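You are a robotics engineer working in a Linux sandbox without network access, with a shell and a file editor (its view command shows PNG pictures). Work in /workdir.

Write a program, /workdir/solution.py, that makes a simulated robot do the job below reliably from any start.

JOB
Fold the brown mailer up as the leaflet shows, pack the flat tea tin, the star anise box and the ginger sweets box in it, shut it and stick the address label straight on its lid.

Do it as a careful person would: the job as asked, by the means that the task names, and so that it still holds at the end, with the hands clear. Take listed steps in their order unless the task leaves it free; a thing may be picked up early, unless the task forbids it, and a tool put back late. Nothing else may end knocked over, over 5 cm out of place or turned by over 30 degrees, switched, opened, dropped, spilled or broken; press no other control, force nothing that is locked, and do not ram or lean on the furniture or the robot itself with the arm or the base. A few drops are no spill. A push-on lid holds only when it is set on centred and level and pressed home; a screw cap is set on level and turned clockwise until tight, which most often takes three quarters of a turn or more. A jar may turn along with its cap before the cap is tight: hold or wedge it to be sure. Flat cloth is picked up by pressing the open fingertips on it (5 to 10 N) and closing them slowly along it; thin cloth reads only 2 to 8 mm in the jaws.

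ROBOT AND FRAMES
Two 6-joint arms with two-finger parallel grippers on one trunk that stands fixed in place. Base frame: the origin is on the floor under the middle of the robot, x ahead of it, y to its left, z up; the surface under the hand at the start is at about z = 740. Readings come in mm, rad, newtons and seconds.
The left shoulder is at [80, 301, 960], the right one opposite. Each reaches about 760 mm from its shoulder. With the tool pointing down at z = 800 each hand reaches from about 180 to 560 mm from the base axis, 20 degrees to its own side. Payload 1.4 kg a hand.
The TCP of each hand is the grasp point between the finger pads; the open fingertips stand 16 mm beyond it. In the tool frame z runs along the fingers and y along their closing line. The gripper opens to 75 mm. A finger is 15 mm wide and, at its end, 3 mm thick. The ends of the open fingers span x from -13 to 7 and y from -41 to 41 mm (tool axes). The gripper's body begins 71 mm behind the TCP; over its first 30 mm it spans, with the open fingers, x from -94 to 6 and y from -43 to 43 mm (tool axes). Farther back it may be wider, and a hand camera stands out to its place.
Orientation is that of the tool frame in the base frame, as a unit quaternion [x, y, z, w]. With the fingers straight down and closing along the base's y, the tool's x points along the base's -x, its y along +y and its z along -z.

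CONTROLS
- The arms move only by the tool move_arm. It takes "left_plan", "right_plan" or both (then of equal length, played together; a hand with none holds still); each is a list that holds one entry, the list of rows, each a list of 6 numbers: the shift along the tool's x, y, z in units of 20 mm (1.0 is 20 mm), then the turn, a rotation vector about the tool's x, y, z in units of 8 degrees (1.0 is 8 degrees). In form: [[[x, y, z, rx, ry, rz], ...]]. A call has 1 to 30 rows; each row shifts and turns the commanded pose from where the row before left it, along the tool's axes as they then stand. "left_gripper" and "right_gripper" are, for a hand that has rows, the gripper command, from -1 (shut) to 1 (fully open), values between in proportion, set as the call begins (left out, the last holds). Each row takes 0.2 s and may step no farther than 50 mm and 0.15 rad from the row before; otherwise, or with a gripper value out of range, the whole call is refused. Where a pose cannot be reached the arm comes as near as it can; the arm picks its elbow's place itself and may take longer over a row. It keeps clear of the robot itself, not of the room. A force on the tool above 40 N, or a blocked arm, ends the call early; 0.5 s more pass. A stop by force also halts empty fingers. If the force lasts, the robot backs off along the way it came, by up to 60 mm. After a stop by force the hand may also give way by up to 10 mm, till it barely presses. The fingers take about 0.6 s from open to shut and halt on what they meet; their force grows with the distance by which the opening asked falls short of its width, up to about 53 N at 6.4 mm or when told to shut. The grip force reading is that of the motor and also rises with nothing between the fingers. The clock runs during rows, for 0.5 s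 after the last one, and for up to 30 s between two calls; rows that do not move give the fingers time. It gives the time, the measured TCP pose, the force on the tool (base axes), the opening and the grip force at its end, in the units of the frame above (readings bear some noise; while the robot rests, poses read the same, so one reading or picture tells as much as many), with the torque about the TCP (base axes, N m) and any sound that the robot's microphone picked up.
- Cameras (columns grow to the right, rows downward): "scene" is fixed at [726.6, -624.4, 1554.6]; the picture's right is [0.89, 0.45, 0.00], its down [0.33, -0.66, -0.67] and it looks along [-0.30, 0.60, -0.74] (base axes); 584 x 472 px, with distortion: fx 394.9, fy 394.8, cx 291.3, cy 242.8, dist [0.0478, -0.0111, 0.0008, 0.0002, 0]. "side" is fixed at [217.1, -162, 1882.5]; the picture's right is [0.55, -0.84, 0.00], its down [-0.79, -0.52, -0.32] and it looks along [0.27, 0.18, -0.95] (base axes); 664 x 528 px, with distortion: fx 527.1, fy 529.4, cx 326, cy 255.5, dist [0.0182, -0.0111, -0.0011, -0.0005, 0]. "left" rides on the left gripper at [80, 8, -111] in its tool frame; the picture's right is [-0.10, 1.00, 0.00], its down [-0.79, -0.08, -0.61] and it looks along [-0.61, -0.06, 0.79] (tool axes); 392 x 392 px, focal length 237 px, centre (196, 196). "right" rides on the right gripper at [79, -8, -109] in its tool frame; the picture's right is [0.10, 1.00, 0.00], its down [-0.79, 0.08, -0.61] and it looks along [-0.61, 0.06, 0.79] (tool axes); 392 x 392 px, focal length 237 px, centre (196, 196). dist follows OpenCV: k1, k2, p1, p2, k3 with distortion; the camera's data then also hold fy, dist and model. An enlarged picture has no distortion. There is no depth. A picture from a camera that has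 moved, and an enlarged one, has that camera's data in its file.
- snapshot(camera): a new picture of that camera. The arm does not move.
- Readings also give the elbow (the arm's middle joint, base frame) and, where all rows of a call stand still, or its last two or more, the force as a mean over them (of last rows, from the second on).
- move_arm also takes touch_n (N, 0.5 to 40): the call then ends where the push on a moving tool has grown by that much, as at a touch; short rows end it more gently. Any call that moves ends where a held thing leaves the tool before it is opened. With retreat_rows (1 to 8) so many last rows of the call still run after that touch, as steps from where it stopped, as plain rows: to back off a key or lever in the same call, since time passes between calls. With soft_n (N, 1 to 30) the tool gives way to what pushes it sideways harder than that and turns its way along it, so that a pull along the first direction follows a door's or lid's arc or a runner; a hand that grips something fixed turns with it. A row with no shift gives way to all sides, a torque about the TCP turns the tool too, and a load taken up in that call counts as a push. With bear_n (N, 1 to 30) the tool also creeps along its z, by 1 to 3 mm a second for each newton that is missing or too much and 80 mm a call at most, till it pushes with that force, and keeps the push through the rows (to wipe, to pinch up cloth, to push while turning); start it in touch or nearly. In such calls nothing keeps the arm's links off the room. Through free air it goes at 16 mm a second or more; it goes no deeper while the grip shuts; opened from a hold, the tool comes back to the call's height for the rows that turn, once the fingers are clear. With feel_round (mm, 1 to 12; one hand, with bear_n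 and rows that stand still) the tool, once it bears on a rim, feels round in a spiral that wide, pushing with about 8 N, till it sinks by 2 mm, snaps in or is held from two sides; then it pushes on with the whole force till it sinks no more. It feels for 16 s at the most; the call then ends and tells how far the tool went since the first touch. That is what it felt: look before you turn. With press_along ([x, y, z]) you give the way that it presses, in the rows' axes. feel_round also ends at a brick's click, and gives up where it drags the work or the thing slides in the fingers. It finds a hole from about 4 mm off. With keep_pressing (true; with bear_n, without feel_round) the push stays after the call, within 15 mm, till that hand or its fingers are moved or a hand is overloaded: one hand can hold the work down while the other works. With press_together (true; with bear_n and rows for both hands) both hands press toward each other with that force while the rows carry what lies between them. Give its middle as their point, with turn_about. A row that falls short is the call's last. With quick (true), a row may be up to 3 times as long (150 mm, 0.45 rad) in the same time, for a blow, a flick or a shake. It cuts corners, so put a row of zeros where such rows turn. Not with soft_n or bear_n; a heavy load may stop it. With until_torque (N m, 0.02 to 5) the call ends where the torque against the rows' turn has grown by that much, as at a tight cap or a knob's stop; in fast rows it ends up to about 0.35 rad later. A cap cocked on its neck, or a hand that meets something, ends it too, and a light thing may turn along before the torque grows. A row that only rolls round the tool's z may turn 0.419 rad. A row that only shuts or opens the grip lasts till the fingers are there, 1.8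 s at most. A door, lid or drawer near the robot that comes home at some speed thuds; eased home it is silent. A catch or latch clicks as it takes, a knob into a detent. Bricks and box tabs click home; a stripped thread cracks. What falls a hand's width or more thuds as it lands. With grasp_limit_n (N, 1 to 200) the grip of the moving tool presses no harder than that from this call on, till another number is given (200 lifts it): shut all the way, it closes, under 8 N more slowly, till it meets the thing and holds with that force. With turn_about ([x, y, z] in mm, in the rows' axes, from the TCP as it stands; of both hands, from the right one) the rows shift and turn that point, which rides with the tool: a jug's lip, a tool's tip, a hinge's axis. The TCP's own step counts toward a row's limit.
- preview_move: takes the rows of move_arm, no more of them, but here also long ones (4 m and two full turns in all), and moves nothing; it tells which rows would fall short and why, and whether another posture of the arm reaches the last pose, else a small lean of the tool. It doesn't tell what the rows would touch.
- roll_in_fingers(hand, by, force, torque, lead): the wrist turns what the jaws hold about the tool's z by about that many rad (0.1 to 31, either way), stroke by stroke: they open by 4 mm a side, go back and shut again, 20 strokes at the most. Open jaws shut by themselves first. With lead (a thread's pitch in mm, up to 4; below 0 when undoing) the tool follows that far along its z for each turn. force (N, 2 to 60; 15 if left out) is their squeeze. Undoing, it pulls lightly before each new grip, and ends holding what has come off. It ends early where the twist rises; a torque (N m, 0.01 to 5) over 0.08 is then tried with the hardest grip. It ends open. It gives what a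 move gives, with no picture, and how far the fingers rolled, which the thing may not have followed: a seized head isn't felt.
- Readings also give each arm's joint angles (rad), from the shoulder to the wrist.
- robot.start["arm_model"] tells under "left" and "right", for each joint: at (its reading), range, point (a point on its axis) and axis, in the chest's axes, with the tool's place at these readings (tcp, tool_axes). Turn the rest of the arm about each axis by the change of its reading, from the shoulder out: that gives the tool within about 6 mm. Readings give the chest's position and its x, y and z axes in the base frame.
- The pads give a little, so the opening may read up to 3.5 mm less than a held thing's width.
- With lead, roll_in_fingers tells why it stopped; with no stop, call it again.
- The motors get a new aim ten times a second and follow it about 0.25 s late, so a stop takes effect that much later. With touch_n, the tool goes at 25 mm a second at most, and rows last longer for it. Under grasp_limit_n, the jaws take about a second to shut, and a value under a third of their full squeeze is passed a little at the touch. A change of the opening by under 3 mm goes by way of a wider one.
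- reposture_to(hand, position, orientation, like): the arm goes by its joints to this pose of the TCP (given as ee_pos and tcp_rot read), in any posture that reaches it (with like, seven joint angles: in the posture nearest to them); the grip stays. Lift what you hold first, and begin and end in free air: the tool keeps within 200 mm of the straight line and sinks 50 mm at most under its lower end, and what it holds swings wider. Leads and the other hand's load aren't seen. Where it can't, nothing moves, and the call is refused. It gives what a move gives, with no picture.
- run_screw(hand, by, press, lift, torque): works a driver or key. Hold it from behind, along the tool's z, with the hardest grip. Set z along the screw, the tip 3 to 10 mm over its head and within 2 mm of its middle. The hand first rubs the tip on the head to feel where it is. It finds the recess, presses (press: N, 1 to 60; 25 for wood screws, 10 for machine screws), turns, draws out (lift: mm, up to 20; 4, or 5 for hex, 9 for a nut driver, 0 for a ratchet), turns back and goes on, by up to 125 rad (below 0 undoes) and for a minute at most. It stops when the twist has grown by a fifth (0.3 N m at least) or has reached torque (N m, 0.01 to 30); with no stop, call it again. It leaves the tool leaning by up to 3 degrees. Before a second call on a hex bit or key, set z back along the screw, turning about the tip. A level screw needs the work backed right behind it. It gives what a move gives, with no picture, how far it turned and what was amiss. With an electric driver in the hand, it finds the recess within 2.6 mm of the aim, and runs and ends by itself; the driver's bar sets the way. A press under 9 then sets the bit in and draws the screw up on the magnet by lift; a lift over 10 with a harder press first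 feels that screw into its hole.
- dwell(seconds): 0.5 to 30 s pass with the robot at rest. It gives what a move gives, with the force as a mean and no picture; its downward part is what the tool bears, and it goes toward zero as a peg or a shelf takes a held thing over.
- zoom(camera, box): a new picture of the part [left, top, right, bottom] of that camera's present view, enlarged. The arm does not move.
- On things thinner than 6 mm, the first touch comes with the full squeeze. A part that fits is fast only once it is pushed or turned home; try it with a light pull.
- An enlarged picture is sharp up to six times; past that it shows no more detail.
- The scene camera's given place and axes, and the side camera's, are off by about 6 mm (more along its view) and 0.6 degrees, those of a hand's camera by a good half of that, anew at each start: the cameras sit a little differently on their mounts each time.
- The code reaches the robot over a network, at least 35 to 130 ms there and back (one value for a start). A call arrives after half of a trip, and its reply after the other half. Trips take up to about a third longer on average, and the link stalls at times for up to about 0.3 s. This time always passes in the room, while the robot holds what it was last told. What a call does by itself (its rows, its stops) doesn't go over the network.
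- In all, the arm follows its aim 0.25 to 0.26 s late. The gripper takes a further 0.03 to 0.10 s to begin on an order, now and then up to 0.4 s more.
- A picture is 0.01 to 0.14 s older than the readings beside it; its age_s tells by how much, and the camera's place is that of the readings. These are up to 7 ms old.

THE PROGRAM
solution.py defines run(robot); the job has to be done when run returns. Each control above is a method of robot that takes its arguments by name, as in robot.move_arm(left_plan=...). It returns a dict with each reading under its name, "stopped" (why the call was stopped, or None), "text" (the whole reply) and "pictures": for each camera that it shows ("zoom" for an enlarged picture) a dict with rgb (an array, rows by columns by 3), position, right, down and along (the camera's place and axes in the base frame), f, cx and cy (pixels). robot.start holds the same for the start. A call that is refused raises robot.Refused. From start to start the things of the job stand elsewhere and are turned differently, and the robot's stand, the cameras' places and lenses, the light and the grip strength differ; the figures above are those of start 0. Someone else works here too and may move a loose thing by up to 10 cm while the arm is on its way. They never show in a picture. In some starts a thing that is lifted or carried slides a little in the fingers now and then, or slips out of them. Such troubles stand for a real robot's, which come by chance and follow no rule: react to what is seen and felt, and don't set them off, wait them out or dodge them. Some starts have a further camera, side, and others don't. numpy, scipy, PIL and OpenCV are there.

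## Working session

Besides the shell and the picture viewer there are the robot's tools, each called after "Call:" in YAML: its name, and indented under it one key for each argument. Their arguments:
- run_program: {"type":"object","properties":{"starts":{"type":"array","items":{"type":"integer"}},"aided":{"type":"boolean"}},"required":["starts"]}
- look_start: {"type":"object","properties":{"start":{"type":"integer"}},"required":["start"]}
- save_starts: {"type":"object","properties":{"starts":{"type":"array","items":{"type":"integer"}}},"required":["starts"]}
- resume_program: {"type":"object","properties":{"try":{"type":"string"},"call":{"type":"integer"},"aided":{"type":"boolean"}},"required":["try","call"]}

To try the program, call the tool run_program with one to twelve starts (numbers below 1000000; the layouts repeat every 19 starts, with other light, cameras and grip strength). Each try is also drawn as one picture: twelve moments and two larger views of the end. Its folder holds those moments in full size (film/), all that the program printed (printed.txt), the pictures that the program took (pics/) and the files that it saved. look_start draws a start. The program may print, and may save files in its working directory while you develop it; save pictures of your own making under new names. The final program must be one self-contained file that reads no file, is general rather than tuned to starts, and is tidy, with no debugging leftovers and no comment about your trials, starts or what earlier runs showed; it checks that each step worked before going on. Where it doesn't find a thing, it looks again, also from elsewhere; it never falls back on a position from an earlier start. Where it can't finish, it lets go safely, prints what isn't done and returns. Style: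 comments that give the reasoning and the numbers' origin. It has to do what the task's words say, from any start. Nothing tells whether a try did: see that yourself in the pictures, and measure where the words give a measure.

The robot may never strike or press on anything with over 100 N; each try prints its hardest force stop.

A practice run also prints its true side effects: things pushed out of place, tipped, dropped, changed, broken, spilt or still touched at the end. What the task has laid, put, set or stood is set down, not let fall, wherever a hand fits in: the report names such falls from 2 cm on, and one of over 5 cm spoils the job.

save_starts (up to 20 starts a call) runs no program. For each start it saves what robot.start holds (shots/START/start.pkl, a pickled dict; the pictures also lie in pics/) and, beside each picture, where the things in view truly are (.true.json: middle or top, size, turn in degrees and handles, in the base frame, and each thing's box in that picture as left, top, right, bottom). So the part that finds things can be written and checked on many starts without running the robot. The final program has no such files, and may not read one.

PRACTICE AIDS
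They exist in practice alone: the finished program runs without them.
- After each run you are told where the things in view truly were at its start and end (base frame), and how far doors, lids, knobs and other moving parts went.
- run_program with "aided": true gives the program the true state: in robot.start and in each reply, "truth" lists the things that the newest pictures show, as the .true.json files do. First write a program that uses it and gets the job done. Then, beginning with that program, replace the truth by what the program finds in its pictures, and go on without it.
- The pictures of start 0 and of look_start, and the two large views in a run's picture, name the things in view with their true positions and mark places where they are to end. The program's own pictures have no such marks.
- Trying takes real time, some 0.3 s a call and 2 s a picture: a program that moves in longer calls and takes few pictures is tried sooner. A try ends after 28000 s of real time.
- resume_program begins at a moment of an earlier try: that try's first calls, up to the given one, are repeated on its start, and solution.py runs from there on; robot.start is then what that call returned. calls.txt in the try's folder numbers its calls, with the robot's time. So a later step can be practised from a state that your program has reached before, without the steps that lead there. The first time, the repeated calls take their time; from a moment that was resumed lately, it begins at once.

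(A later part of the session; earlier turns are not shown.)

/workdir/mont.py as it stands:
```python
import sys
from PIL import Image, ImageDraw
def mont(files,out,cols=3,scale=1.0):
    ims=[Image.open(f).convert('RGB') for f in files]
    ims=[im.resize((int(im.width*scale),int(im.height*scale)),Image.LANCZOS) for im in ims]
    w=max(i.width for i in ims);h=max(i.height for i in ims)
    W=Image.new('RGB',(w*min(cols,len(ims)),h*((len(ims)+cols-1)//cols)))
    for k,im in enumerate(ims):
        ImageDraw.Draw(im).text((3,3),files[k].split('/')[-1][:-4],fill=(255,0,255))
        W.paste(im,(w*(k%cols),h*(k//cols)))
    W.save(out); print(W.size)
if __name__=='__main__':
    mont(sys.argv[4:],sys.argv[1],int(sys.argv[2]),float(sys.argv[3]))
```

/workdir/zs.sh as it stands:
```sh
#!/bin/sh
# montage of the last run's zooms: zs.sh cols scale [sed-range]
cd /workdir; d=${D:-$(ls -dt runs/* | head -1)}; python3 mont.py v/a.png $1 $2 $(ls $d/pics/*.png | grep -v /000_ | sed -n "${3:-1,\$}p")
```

Call:
resume_program:
  try: "043_start5"
  call: 419
  aided: true

```text
start 5: the program ran to its end; ended at 1093 s after 19 calls; force stops 0; side effects: parcel label is still touched; picture: runs/044_start5/film.png
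truly, at the start (base frame, mm): brown mailer middle [351.0, 77.0, 741.0], turned -101.0 degrees; flat tea tin middle [357.0, 367.0, 748.0], turned 117.0 degrees; brown mailer inside top [355.0, 76.0, 743.0], turned -101.0 degrees; star anise box middle [500.0, 462.0, 748.0], turned 99.0 degrees; ginger sweets box middle [573.0, 297.0, 748.0], turned -51.0 degrees; address label middle [387.0, -320.0, 815.0], turned -79.0 degrees; brown mailer right front ear middle [238.0, -20.0, 741.0], turned to -0.0 degrees (shut 90.0, open 0.0); brown mailer left inner wall middle [390.0, 276.0, 741.0], turned to 0.0 degrees (shut 90.0, open 0.0); brown mailer right outer wall middle [327.0, -49.0, 741.0], turned to -0.0 degrees (shut 90.0, open 0.0); brown mailer right wall top middle [319.0, -86.0, 741.0], turned to 0.0 degrees (shut 90.0, open 0.0); brown mailer left wall top middle [383.0, 239.0, 741.0], turned to 0.0 degrees (shut 90.0, open 0.0); brown mailer front wall middle [259.0, 94.0, 741.0], turned to 0.0 degrees (shut 90.0, open 0.0); brown mailer right inner wall middle [312.0, -123.0, 741.0], turned to 0.0 degrees (shut 90.0, open 0.0); brown mailer left outer wall middle [375.0, 202.0, 741.0], turned to -0.0 degrees (shut 90.0, open 0.0); brown mailer left front ear middle [283.0, 208.0, 741.0], turned to -0.0 degrees (shut 90.0, open 0.0); brown mailer right back ear middle [419.0, -55.0, 741.0], turned to 0.0 degrees (shut 90.0, open 0.0)
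truly, at the end (base frame, mm): brown mailer middle [405.0, 105.0, 741.0], turned -86.0 degrees; flat tea tin middle [402.0, 107.0, 767.0], turned 93.0 degrees; brown mailer inside top [409.0, 105.0, 743.0], turned -86.0 degrees; star anise box middle [403.0, 137.0, 751.0], turned 91.0 degrees; ginger sweets box middle [407.0, 77.0, 751.0], turned -90.0 degrees; address label middle [399.0, -321.0, 858.0], turned -80.0 degrees; label feeder middle [425.0, -313.0, 777.0], turned -79.0 degrees; brown mailer left wall top middle [398.0, 194.0, 811.0], turned to 80.2 degrees (shut 90.0, open 0.0); mailer leaflet middle [694.0, -426.0, 873.0], turned -88.0 degrees; brown mailer left outer wall middle [398.0, 198.0, 776.0], turned to 89.7 degrees (shut 90.0, open 0.0); brown mailer left inner wall middle [399.0, 191.0, 778.0], turned to 99.1 degrees (shut 90.0, open 0.0); brown mailer left lid wing middle [400.0, 187.0, 782.0], turned to 89.2 degrees (shut 90.0, open 0.0); brown mailer right wall top middle [412.0, 15.0, 811.0], turned to 80.5 degrees (shut 90.0, open 0.0); brown mailer right front ear middle [379.0, 12.0, 775.0], turned to 89.5 degrees (shut 90.0, open 0.0); brown mailer right outer wall middle [412.0, 11.0, 776.0], turned to 89.7 degrees (shut 90.0, open 0.0); brown mailer right inner wall middle [411.0, 18.0, 778.0], turned to 98.8 degrees (shut 90.0, open 0.0)
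truly, parts that move: brown mailer right front ear turns from 90 (shut) to 0 (open) degrees: -0 at the start, -0 to 89.5 on the way, 89.5 at the end; brown mailer left inner wall turns from 90 (shut) to 0 (open) degrees: 0 at the start, 0 to 99.2 on the way, 99.1 at the end; brown mailer right outer wall turns from 90 (shut) to 0 (open) degrees: -0 at the start, -0 to 89.7 on the way, 89.7 at the end; brown mailer right wall top turns from 90 (shut) to 0 (open) degrees: 0 at the start, 0 to 80.5 on the way, 80.5 at the end; brown mailer left wall top turns from 90 (shut) to 0 (open) degrees: 0 at the start, 0 to 80.2 on the way, 80.2 at the end; brown mailer front wall turns from 90 (shut) to 0 (open) degrees: 0 at the start, 0 to 90 on the way, 89.2 at the end; brown mailer right inner wall turns from 90 (shut) to 0 (open) degrees: 0 at the start, 0 to 99 on the way, 98.8 at the end; brown mailer left outer wall turns from 90 (shut) to 0 (open) degrees: -0 at the start, -0 to 89.7 on the way, 89.7 at the end
#419 look: box 405,105,741 y-86
#422 at [[387.0, -320.0, 815.0], -79.0, 0, [814.0, 816.0]] tip 355,-326,817 F -2,1,2 22.0
#424 shut [[394.0, -319.0, 824.0], -80.0, 0, [815.0, 833.0]] tip 360,-324,827 F -5,-4,10 0.3
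#426 up [[391.0, -320.0, 825.0], -80.0, 1, [815.0, 835.0]] tip 357,-324,829 F 3,-2,-3 0.3
#428 up [[390.0, -320.0, 830.0], -80.0, 17, [815.0, 846.0]] tip 357,-325,840 F 1,-1,-3 0.3
#430 up [[392.0, -321.0, 840.0], -80.0, 33, [815.0, 866.0]] tip 362,-324,860 F -1,-1,-2 0.3
#432 up [[399.0, -321.0, 858.0], -80.0, 46, [826.0, 890.0]] tip 375,-323,885 F -1,-1,-2 0.3
#434 wait [[399.0, -321.0, 858.0], -80.0, 46, [826.0, 890.0]] tip 375,-323,885 F -0,-0,-2 0.3
#438 == end t=1093: box 405,105,741 y-86 back=91 flap=88 front=89 LBear=90 LFear=90 Lliner=99 Lrim=80 Lwall=90 Lwing=89 lid=91 RBear=90 RFear=90 Rliner=99 Rrim=80 Rwall=90 Rwing=89
```

```bash
cd /workdir && ./zs.sh 5 0.5
```

```text
(1660, 524)
```

View /workdir/v/a.png

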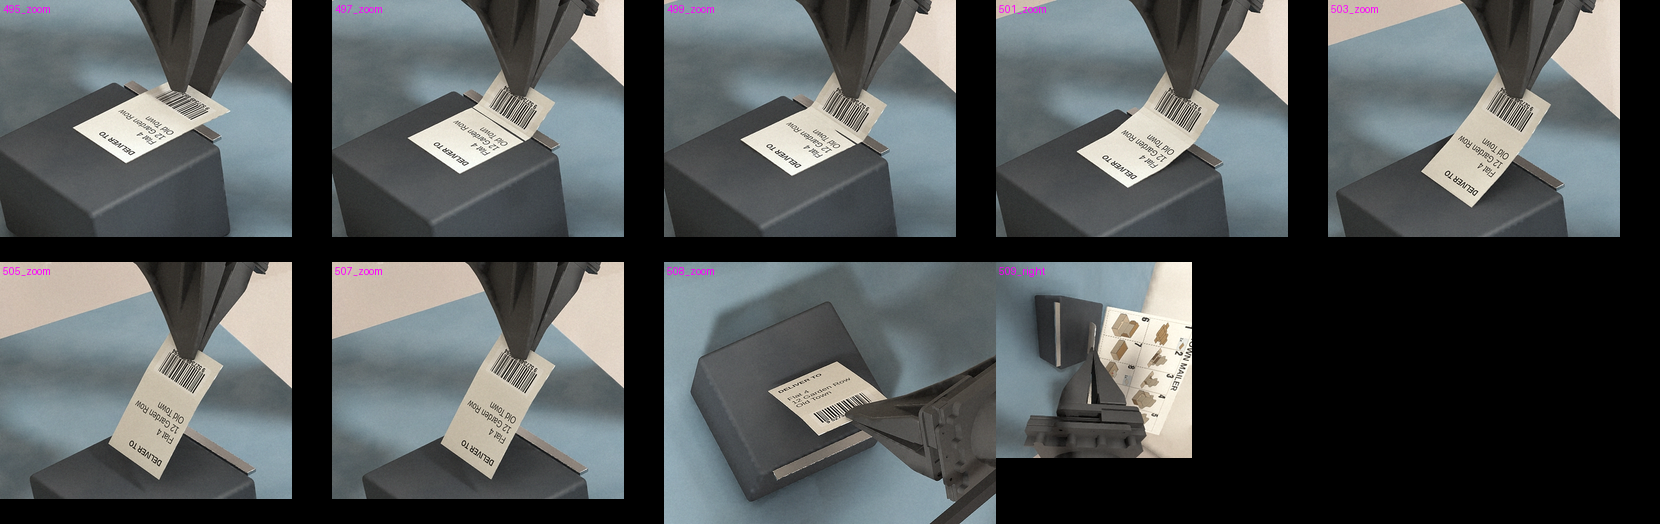

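```bash
cd /workdir; ls; wc -l src/* exp/*; cat mk.sh lib.py dry.py
```

```text
__pycache__
dry.py
ed.py
exp
lib.py
mk.sh
mont.py
old
pics
runs
shots
solution.py
src
st.py
start0
state
tr.py
v
zs.sh
    8 src/00_head.py
  118 src/10_geom.py
   74 src/20_mailer.py
   85 src/30_vision.py
  105 src/40_arm.py
  113 src/45_room.py
  209 src/50_rig.py
  180 src/60_hands.py
   57 src/65_goods.py
  199 src/70_fold.py
   62 src/75_lid.py
   18 exp/a.py
   31 exp/base0.py
  128 exp/dev.py
   13 exp/e1.py
   28 exp/e2.py
    2 exp/e3.py
   26 exp/e4.py
   21 exp/e5.py
    9 exp/t.py
 1486 total
#!/bin/sh
cd /workdir; cat src/[0-8]*.py exp/dev.py "$@" > solution.py && python3 -m py_compile solution.py
import glob
exec(''.join(open(f).read() for f in sorted(glob.glob('/workdir/src/[0-8]*.py'))+['/workdir/exp/dev.py']))
"""dry.py RUN[:START] CALL : run solution.py against ideal kinematics from a saved state"""
import sys,re
exec(open('solution.py').read()); DRY=True
t=[float(l.split()[1]) for l in open(glob.glob(f'runs/{int(sys.argv[1].split(":")[0]):03d}_*'+('t'+sys.argv[1].split(":")[1] if ':' in sys.argv[1] else ''))[0]+'/calls.txt') if l.split()[0]==sys.argv[2]][0]
fs=[f for f in glob.glob('state/*.pkl') if abs(float(os.path.basename(f).split('_')[0])-t)<0.45 and pickle.load(open(f,'rb'))[0]==int(sys.argv[2])]
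n,st=pickle.load(open(max(fs,key=os.path.getmtime),'rb')); st=thaw(st)
class Mock:
    class Refused(Exception): pass
    def __init__(s):
        s.T={h:st['arms'][h].read for h in SIDES}; s.op={h:st['arms'][h].opening for h in SIDES}; s.t=t; s.n=n
        s.truth=st['last_reply'].get('truth',[]); s.start=s.reply(); s.T={h:st['arms'][h].aim for h in SIDES}
    def reply(s):
        r={'time':s.t,'text':'','stopped':None,'truth':s.truth,'pictures':{}}
        for h in SIDES: r.update({h+'_ee_pos':s.T[h][:3,3],h+'_tcp_rot':Rotation.from_matrix(s.T[h][:3,:3]).as_quat(),h+'_opening':s.op[h],h+'_force':[0,0,0]})
        return r
    def move_arm(s,**k):
        s.n+=1; w={}
        for i in range(len((k.get('left_plan') or k['right_plan'])[0])):
            for h in SIDES:
                if h+'_plan' in k:
                    r=np.array(k[h+'_plan'][0][i]); assert np.linalg.norm(r[:3])<2.5 and np.linalg.norm(r[3:])<1.074,r
                    s.T[h]=s.T[h]@twist(np.r_[r[:3]*20,np.radians(r[3:]*8)])
                    if h+'_gripper' in k: s.op[h]=round((k[h+'_gripper']+1)*37.5,1)
                    v=joints_for(h,s.T[h])[1]
                    if v<0: w[h+' room']=min(w.get(h+' room',0),round(v,1))
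            s.t+=.2
        if w: print(f'  !! #{s.n}',{a:float(b) for a,b in w.items()})
        s.t+=.6; return s.reply()
    def dwell(s,seconds): s.n+=1; s.t+=seconds; return s.reply()
    def zoom(s,**k): s.n+=1; return {}
t0=time.time(); m=Mock(); run(m); print('dry ok: %d calls, %.0f s, cpu %.0f'%(m.n-n,m.t-t,time.time()-t0))
```

```bash
cd /workdir; cat src/10_geom.py src/20_mailer.py src/30_vision.py src/40_arm.py
```

```text
# ---------------------------------------------------------------- poses (4 x 4 matrices, mm and degrees)

def unit(v):
    v = np.asarray(v, float)
    return v / np.linalg.norm(v)


def pose(position=(0, 0, 0), axes=np.eye(3)):
    T = np.zeros(np.broadcast_shapes(np.shape(position)[:-1], np.shape(axes)[:-2]) + (4, 4))
    T[..., :3, :3], T[..., :3, 3], T[..., 3, 3] = axes, position, 1
    return T


def spin(k, angles):
    """Rotations about the k-th axis by an array of angles (rad)."""
    R = np.zeros(np.shape(angles) + (3, 3))
    i, j = (k + 1) % 3, (k + 2) % 3
    R[..., k, k], R[..., i, i], R[..., j, i] = 1, np.cos(angles), np.sin(angles)
    R[..., j, j], R[..., i, j] = R[..., i, i], -R[..., j, i]
    return R


def turn(axis, degrees, about=(0, 0, 0)):
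    R = cv2.Rodrigues(unit(axis) * np.radians(degrees))[0]
    return pose(np.asarray(about, float) - R @ about, R)


def twist(v):
    """The pose of a shift v[:3] (mm) and a rotation vector v[3:] (rad)."""
    return pose(v[:3], cv2.Rodrigues(np.array(v[3:6], float))[0])


def inverse(T):
    return pose(-T[:3, :3].T @ T[:3, 3], T[:3, :3].T)


def apply(T, points):
    return np.asarray(points, float) @ T[:3, :3].T + T[:3, 3]


def rotvec(R):
    return Rotation.from_matrix(R[:3, :3]).as_rotvec()


def heading(v):
    return np.degrees(np.arctan2(v[1], v[0]))


def toward(degrees, rise=0.0):
    """The unit vector with this heading that rises by so many degrees."""
    a, e = np.radians([degrees, rise])
    return np.array([np.cos(a) * np.cos(e), np.sin(a) * np.cos(e), np.sin(e)])


def wrap(degrees, period=360):
    return (degrees + period / 2) % period - period / 2


def level_pose(x, y, z, yaw):
    return pose((x, y, z)) @ turn(Z, yaw)


def blend(A, B, t):
    D = inverse(A) @ B
    return A @ twist(t * np.r_[D[:3, 3], rotvec(D)])


def gap(A, B):
    """How far apart two poses are: mm, degrees."""
    D = inverse(A) @ B
    return np.linalg.norm(D[:3, 3]), np.degrees(np.linalg.norm(rotvec(D)))


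# ---------------------------------------------------------------- the arm's linkage
# Lengths and ranges are those of robot.start["arm_model"]. The angles here are: swing about z, three
# pitches, the wrist's lean and its roll; the left and the right arm read them with mirrored signs.

UPPER_ARM, FOREARM, WRIST_LINK, ELBOW_CRANK = 264.0, 252.23, 74.0, 0.2402
WRIST_TO_TCP = np.array([44.0, 0.0, 166.3])
SHOULDER_OUT, SHOULDER_Z = 20.0, 960.0
ARM_BASE = {"left": np.array([60.0, 300.0, 0.0]), "right": np.array([60.0, -300.0, 0.0])}
JOINT_LOW = np.array([-2.58, -1.536, 0.035, -1.536, -1.536, -2.059])
JOINT_HIGH = np.array([2.58, 2.059, 3.054, 1.536, 1.536, 2.059])
STRAIGHT_DOWN = np.diag([-1.0, 1.0, -1.0])


def linkage(side, q):
    """The tool's pose, and a point and the axis of each joint, for one set of joint angles or many."""
    swung = spin(2, q[..., 0])
    upper = swung @ spin(1, q[..., 1])
    fore = upper @ spin(1, q[..., 2] - ELBOW_CRANK)
    pitched = fore @ spin(1, q[..., 3] + ELBOW_CRANK - np.pi)
    R = pitched @ spin(0, q[..., 4]) @ spin(2, q[..., 5]) @ STRAIGHT_DOWN
    links = [SHOULDER_Z * swung[..., 2], SHOULDER_OUT * swung[..., 0], UPPER_ARM * upper[..., 2],
             FOREARM * fore[..., 2], -WRIST_LINK * pitched[..., 2], 0 * R[..., 2]]
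    points = ARM_BASE[side] + np.cumsum(np.stack(links, -2), -2)
    axes = np.stack([swung[..., 2]] + 3 * [swung[..., 1]] + [pitched[..., 0], -R[..., 2]], -2)
    return pose(points[..., 5, :] + R @ WRIST_TO_TCP, R), points, axes


def joints_for(side, T):
    """The joint angles for tool poses, and the least room (degrees) that a joint has left; below 0 it is out of reach."""
    x, y, z = np.moveaxis(T[..., :3, 3] - T[..., :3, :3] @ WRIST_TO_TCP - ARM_BASE[side], -1, 0)
    swing = np.arctan2(y, x)
    M = spin(2, -swing) @ T[..., :3, :3] @ STRAIGHT_DOWN
    pitch, roll = np.arctan2(M[..., 0, 2], M[..., 2, 2]), np.arctan2(M[..., 1, 0], M[..., 1, 1])
    lean = -np.arcsin(np.clip(M[..., 1, 2], -1, 1))
    r = np.hypot(x, y) - SHOULDER_OUT + WRIST_LINK * np.sin(pitch)
    h = z - SHOULDER_Z + WRIST_LINK * np.cos(pitch)
    cosine = (r * r + h * h - UPPER_ARM ** 2 - FOREARM ** 2) / (2 * UPPER_ARM * FOREARM)
    bend = np.arccos(np.clip(cosine, -1, 1))
    shoulder = np.pi / 2 - np.arctan2(h, r) - np.arctan2(FOREARM * np.sin(bend), UPPER_ARM + FOREARM * np.cos(bend))
    elbow = bend + ELBOW_CRANK
    q = np.stack([swing, shoulder, elbow, pitch + np.pi - shoulder - elbow, lean, roll], -1)
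    stretch = bend - 0.15 - 3 * np.maximum(cosine - 1, 0)
    return q, np.degrees(np.minimum(np.minimum(q - JOINT_LOW, JOINT_HIGH - q).min(-1), stretch))


# ---------------------------------------------------------------- the mailer
# Its frame: the origin lies on the table under the middle of the floor panel, x runs to the right wall,
# y to the back wall. Outlines and creases are measured on an enlarged picture of the flat blank.

TABLE_Z = 740.0
CARD = 2.8


def both_halves(half):
    return half + [(-x, y) for x, y in half[::-1] if x]


def cut_blank():
    """Each panel by name: its parent, a point on its crease, the crease's axis and its outline."""
    panels = {
        "floor": (None, None, None, both_halves([(93.3, -59.1), (93.3, 59.1)])),
        "front": ("floor", (0, -59.1), -X, both_halves(
            [(0, -117), (5.5, -118.5), (9.5, -122.5), (11, -127.9), (90.5, -127.9), (90.5, -59.1)])),
        "back": ("floor", (0, 59.1), X, both_halves([(90.5, 59.1), (90.5, 128.3)])),
        "lid": ("back", (0, 128.3), X, both_halves([(82.7, 128.3), (82.7, 242.8)])),
        "flap": ("lid", (0, 242.8), X, both_halves(
            [(77.3, 242.8), (77.3, 283.5), (75.6, 291.9), (70.9, 299.1), (63.7, 303.8), (55.3, 305.5)])),
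    }
    ear = [(90.5, 62.3), (141, 62.3), (144.5, 65.7), (144.5, 110.2), (120, 123.9), (90.5, 126)]
    for s, side in ((1, "right"), (-1, "left")):
        for name, parent, crease, outline in (
                ("front ear", "front", 90.0, [(x, -y) for x, y in ear[::-1]]),
                ("back ear", "back", 90.0, ear),
                ("wall", "floor", 93.3, [(93.3, -60.5), (162.5, -60.5), (162.5, 60.5), (93.3, 60.5)]),
                ("rim", side + " wall", 162.5, [(162.5, -56.5), (169.1, -56.3), (169.1, 56.3), (162.5, 56.5)]),
                ("liner", side + " rim", 169.1, [(169.1, -56.3), (235.7, -53.7), (235.7, 53.7), (169.1, 56.3)]),
                ("wing", "lid", 81.4, [(82.7, 130.6), (92, 132), (102, 136), (112, 142.5), (121.5, 151.5),
                                       (131, 163), (141.7, 179.5), (141.7, 215.3), (82.7, 236.3)])):
            panels[side + " " + name] = (parent, (s * crease, 0), -s * Y, [(s * x, y) for x, y in outline[::s]])
    return panels


PANELS = cut_blank()


def folded(angles):
    """For each panel the move from its place in the flat blank to its place at these crease angles."""
    moves = {"floor": np.eye(4)}
    for name, (parent, crease, axis, _) in PANELS.items():
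        if parent:
            moves[name] = moves[parent] @ turn(axis, angles.get(name, 0.0), (*crease, CARD / 2))
    return moves


def panel_at(spot):
    return max(PANELS, key=lambda name: cv2.pointPolygonTest(np.array(PANELS[name][3], np.float32), np.array(spot, float), True))


def cut_edges(spacing=4.0):
    """Points along the flat blank's cut edge, on its upper face, and their outward normals."""
    outlines = [np.array(p[3], np.float32) for p in PANELS.values()]
    points, normals = [], []
    for outline in outlines:
        for a, b in zip(outline, np.roll(outline, -1, 0)):
            n = int(round(np.linalg.norm(b - a) / spacing))
            outward = unit([b[1] - a[1], a[0] - b[0]])
            for t in (np.arange(n) + 0.5) / max(n, 1):
                p = a + t * (b - a)
                if all(cv2.pointPolygonTest(o, tuple(p + d * outward), False) < 0 for o in outlines for d in (1, 8)):
                    points.append((*p, CARD))
                    normals.append((*outward, 0))
    points, normals = np.array(points), np.array(normals)
    at_tab = (abs(points[:, 0]) > 235) & (abs(abs(points[:, 1]) - 31) < 14)
    return points[~at_tab], normals[~at_tab]


BLANK_EDGE = cut_edges()


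# ---------------------------------------------------------------- pictures

class View:
    """A picture without lens distortion, and the pose of its camera (x right, y down, z ahead)."""

    def __init__(self, picture):
        self.K = np.array([[picture["f"], 0, picture["cx"] - 0.5],
                           [0, picture.get("fy", picture["f"]), picture["cy"] - 0.5], [0, 0, 1.0]])
        self.rgb = np.asarray(picture["rgb"], np.float32)
        if picture.get("dist") is not None:
            self.rgb = cv2.undistort(self.rgb, self.K, np.array(picture["dist"], float))
        axes = np.c_[picture["right"], picture["down"], picture["along"]]
        self.given = pose(picture["position"], Rotation.from_matrix(axes).as_matrix())
        self.camera = self.given

    def project(self, points, camera=None):
        local = apply(inverse(self.camera if camera is None else camera), points)
        return (local / np.maximum(local[..., 2:], 1.0))[..., :2] * np.diag(self.K)[:2] + self.K[:2, 2]

    def rays(self, pixels):
        pixels = np.asarray(pixels, float)
        local = np.concatenate([(pixels - self.K[:2, 2]) / np.diag(self.K)[:2], np.ones_like(pixels[..., :1])], -1)
        return local @ self.camera[:3, :3].T

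    def on_level(self, pixels, z):
        rays = self.rays(pixels)
        return self.camera[:3, 3] + rays * (z - self.camera[2, 3]) / rays[..., 2:]

    def sample(self, pixels):
        """The colours at a 2-D array of pixels; black outside the picture."""
        return cv2.remap(self.rgb, np.clip(pixels, -9, 9999).astype(np.float32), None, cv2.INTER_LINEAR)


def warmth(rgb):
    """Red over blue as a logarithm: about 0.55 on the card and -0.3 on the table, in light and in shadow."""
    return np.log((rgb[..., 0] + 4) / (rgb[..., 2] + 4))


def card_on_table(view, points, normals, camera, reach):
    """Seek the step from card to table across each model edge point, up to reach pixels off.

    Returns the pixels found, the edges' normals in the picture and which of them are clear steps.
    """
    at = view.project(points, camera)
    along = view.project(points + np.cross(Z, normals), camera) - at
    across = np.c_[along[:, 1], -along[:, 0]] / (np.linalg.norm(along, axis=1, keepdims=True) + 1e-9)
    across *= np.sign(np.sum(across * (view.project(points + normals, camera) - at), 1, keepdims=True))
    pad = 10
    offsets = np.arange(-2 * reach - pad, 2 * reach + pad + 1) * 0.5
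    rgb = view.sample(at[:, None] + across[:, None] * offsets[:, None])
    warm = warmth(ndimage.uniform_filter1d(rgb, 3, axis=1))
    inner, outer = warm[:, :-2 * pad], warm[:, 2 * pad:]
    # Red less most of blue is near zero both on the table and on the card's dark cut face.
    brown = rgb[..., 0] - 0.8 * rgb[..., 2]
    fall = -ndimage.gaussian_filter1d(brown, 1.5, axis=1, order=1)
    score = np.where((inner > 0.22) & (outer < 0.05) & (inner - outer > 0.45), fall[:, pad:-pad], 0)
    best = pad + np.argmax(score * (1 - 0.3 * abs(offsets[pad:-pad]) / reach), 1)
    a, b, c = (fall[np.arange(len(at)), best + k] for k in (-1, 0, 1))
    found = (score.max(1) > 1) & (b >= a) & (b >= c)
    shift = offsets[best] + 0.25 * (c - a) / np.maximum(2 * b - a - c, 1e-6)
    return at + across * np.where(found, shift, 0)[:, None], across, found


def camera_from_blank(view, camera, reaches):
    """Refine a camera's pose in the flat blank's frame. Returns it with its information matrix, or None."""
    points, normals = BLANK_EDGE
    for reach in reaches:
        pixels, across, found = card_on_table(view, points, normals, camera, reach)
        if found.sum() < 60:
            return None

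        def misfit(v):
            off = np.sum((view.project(points[found], camera @ twist(v)) - pixels[found]) * across[found], 1)
            return np.r_[off, 0.02 * reach * v * [1, 1, 1, 100, 100, 100]]

        fit = least_squares(misfit, np.zeros(6), loss="cauchy", f_scale=reach / 5, x_scale=[1, 1, 1, .005, .005, .005])
        camera = camera @ twist(fit.x)
    close = abs(fit.fun[:-6]) < 0.3 * reaches[-1]
    if close.sum() < max(80, 0.8 * len(close)):
        return None
    # Neighbouring edge points err alike, so each counts as good to half a pixel only.
    jacobian = fit.jac[:-6][close] / 0.5
    return camera, jacobian.T @ jacobian


# ---------------------------------------------------------------- where a hand truly is

TIP = np.array([2.0, 0.0, 16.0])
# N m per rad, from how far each joint trails its aim under a known force.
JOINT_STIFFNESS = np.array([300.0, 400.0, 250.0, 22.0, 18.0, 10.0])


def gravity_torques(T, points, axes):
    """The torque (N m) of the arm's own weight at each joint, from rough masses of its links."""
    masses = np.array([0.0, 1.5, 1.0, 0.5, 0.4, 0.55])[:, None]
    p = np.moveaxis(points, -2, 0)
    centres = np.stack([p[0], (p[1] + p[2]) / 2, (p[2] + p[3]) / 2, 0.3 * p[3] + 0.7 * p[4] + 50 * axes[..., 4, :],
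                        p[4], T[..., :3, :] @ (-44, 0, -95, 1)], -2)
    beyond = np.triu(np.ones((6, 6)))
    levers = beyond @ (masses * centres) - (beyond @ masses) * points
    return 9.81e-3 * (levers[..., 0] * axes[..., 1] - levers[..., 1] * axes[..., 0])


def pressing(side, T, force):
    """The pose to aim at so that the soft joints leave the tool at T and its tip pushes with this force."""
    q = joints_for(side, T)[0]
    there, points, axes = linkage(side, q)
    torques = np.sum(axes * np.cross(apply(T, TIP) - points, force), 1) / 1000
    return linkage(side, q + torques / JOINT_STIFFNESS)[0] @ inverse(there) @ T


class Arm:
    """One arm: the pose that it was last told, and a model of how its true pose differs from its readings."""

    # The model's terms with their usual size and spread: zero errors of the joints, their give per N m,
    # their play, shift and tilt of the arm's base, shift and turn of the camera on its mount.
    USUAL = np.r_[np.zeros(6), np.radians([0, .02, .02, .25, .25, 0, 0, 0, 0, .15, .08, 0]), np.zeros(11)]
    SPREAD = np.r_[np.radians([1.5, 1.2, 1.2, 2.5, 2.5, 2.5, 0, .05, .08, .25, .25, 0, 0, .03, .03, .15, .1, 0]),
                   10, 10, 6, np.radians([1.2, 1.5]), 3, 3, 4, np.radians([.4, .4, .4])]
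    # What play is left over from one picture to the next, mostly at the two joints that gravity doesn't load.
    PLAY = np.radians([.07, .02, .02, .05, .08, .15])

    def __init__(self, side, reply):
        self.side = side
        self.terms = self.USUAL.copy()
        self.sightings = []
        self.take(reply)
        self.aim = self.read
        self.mount = None

    def take(self, reply):
        self.read = pose(reply[self.side + "_ee_pos"], Rotation.from_quat(reply[self.side + "_tcp_rot"]).as_matrix())
        self.opening = reply[self.side + "_opening"]
        self.force = np.array(reply[self.side + "_force"])

    def base(self, terms):
        foot = ARM_BASE[self.side] + SHOULDER_Z * Z
        return pose(foot) @ twist(np.r_[terms[18:23], 0]) @ pose(-foot)

    def joint_errors(self, q, terms):
        load = gravity_torques(*linkage(self.side, q))
        return terms[:6] + terms[6:12] * load + terms[12:18] * np.tanh(load / 0.05)

    def true_of(self, read, terms=None):
        terms = self.terms if terms is None else terms
        q = joints_for(self.side, read)[0]
        # The last factor restores what the linkage can't, for a pose just out of its reach.
        return (self.base(terms) @ linkage(self.side, q + self.joint_errors(q + terms[:6], terms))[0]
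                @ np.linalg.inv(linkage(self.side, q)[0]) @ read)

    def joints(self, T):
        """The joint readings that put the tool truly at T, and the least room (degrees) that they leave."""
        q, room = joints_for(self.side, inverse(self.base(self.terms)) @ T)
        q = q - self.joint_errors(q, self.terms)
        return q, np.minimum(room, np.degrees(np.minimum(q - JOINT_LOW, JOINT_HIGH - q).min(-1)))

    def read_of(self, T):
        return linkage(self.side, self.joints(T)[0])[0]

    @property
    def pose(self):
        return self.true_of(self.read)

    @property
    def goal(self):
        return self.true_of(self.aim)

    def camera(self, read=None, terms=None):
        terms = self.terms if terms is None else terms
        return self.true_of(self.read if read is None else read, terms) @ self.mount @ twist(terms[23:])

    def learn(self, camera, information):
        """Refit the model, given one more true pose of the camera."""
        _, points, axes = linkage(self.side, joints_for(self.side, self.read)[0])
        play = np.c_[np.cross(axes, camera[:3, 3] - points) @ camera[:3, :3], axes @ camera[:3, :3]].T * self.PLAY
        noise = np.linalg.inv(information) + play @ play.T + np.diag([.1, .1, .1, 3e-4, 3e-4, 3e-4]) ** 2
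        self.sightings.append((self.read, inverse(camera), np.linalg.inv(np.linalg.cholesky(noise))))
        reads, seen, weights = map(np.array, zip(*self.sightings))

        def misfit(x):
            D = seen @ self.camera(reads, self.USUAL + self.SPREAD * x)
            offs = np.c_[D[:, :3, 3], Rotation.from_matrix(D[:, :3, :3]).as_rotvec()]
            return np.r_[(weights @ offs[..., None]).ravel(), x]

        first = (self.terms - self.USUAL) / np.maximum(self.SPREAD, 1e-12)
        fit = least_squares(misfit, first, loss="soft_l1", f_scale=2.5, max_nfev=12)
        self.terms = self.USUAL + self.SPREAD * fit.x
        return np.sqrt(np.mean(fit.fun[:-len(first)] ** 2))
```

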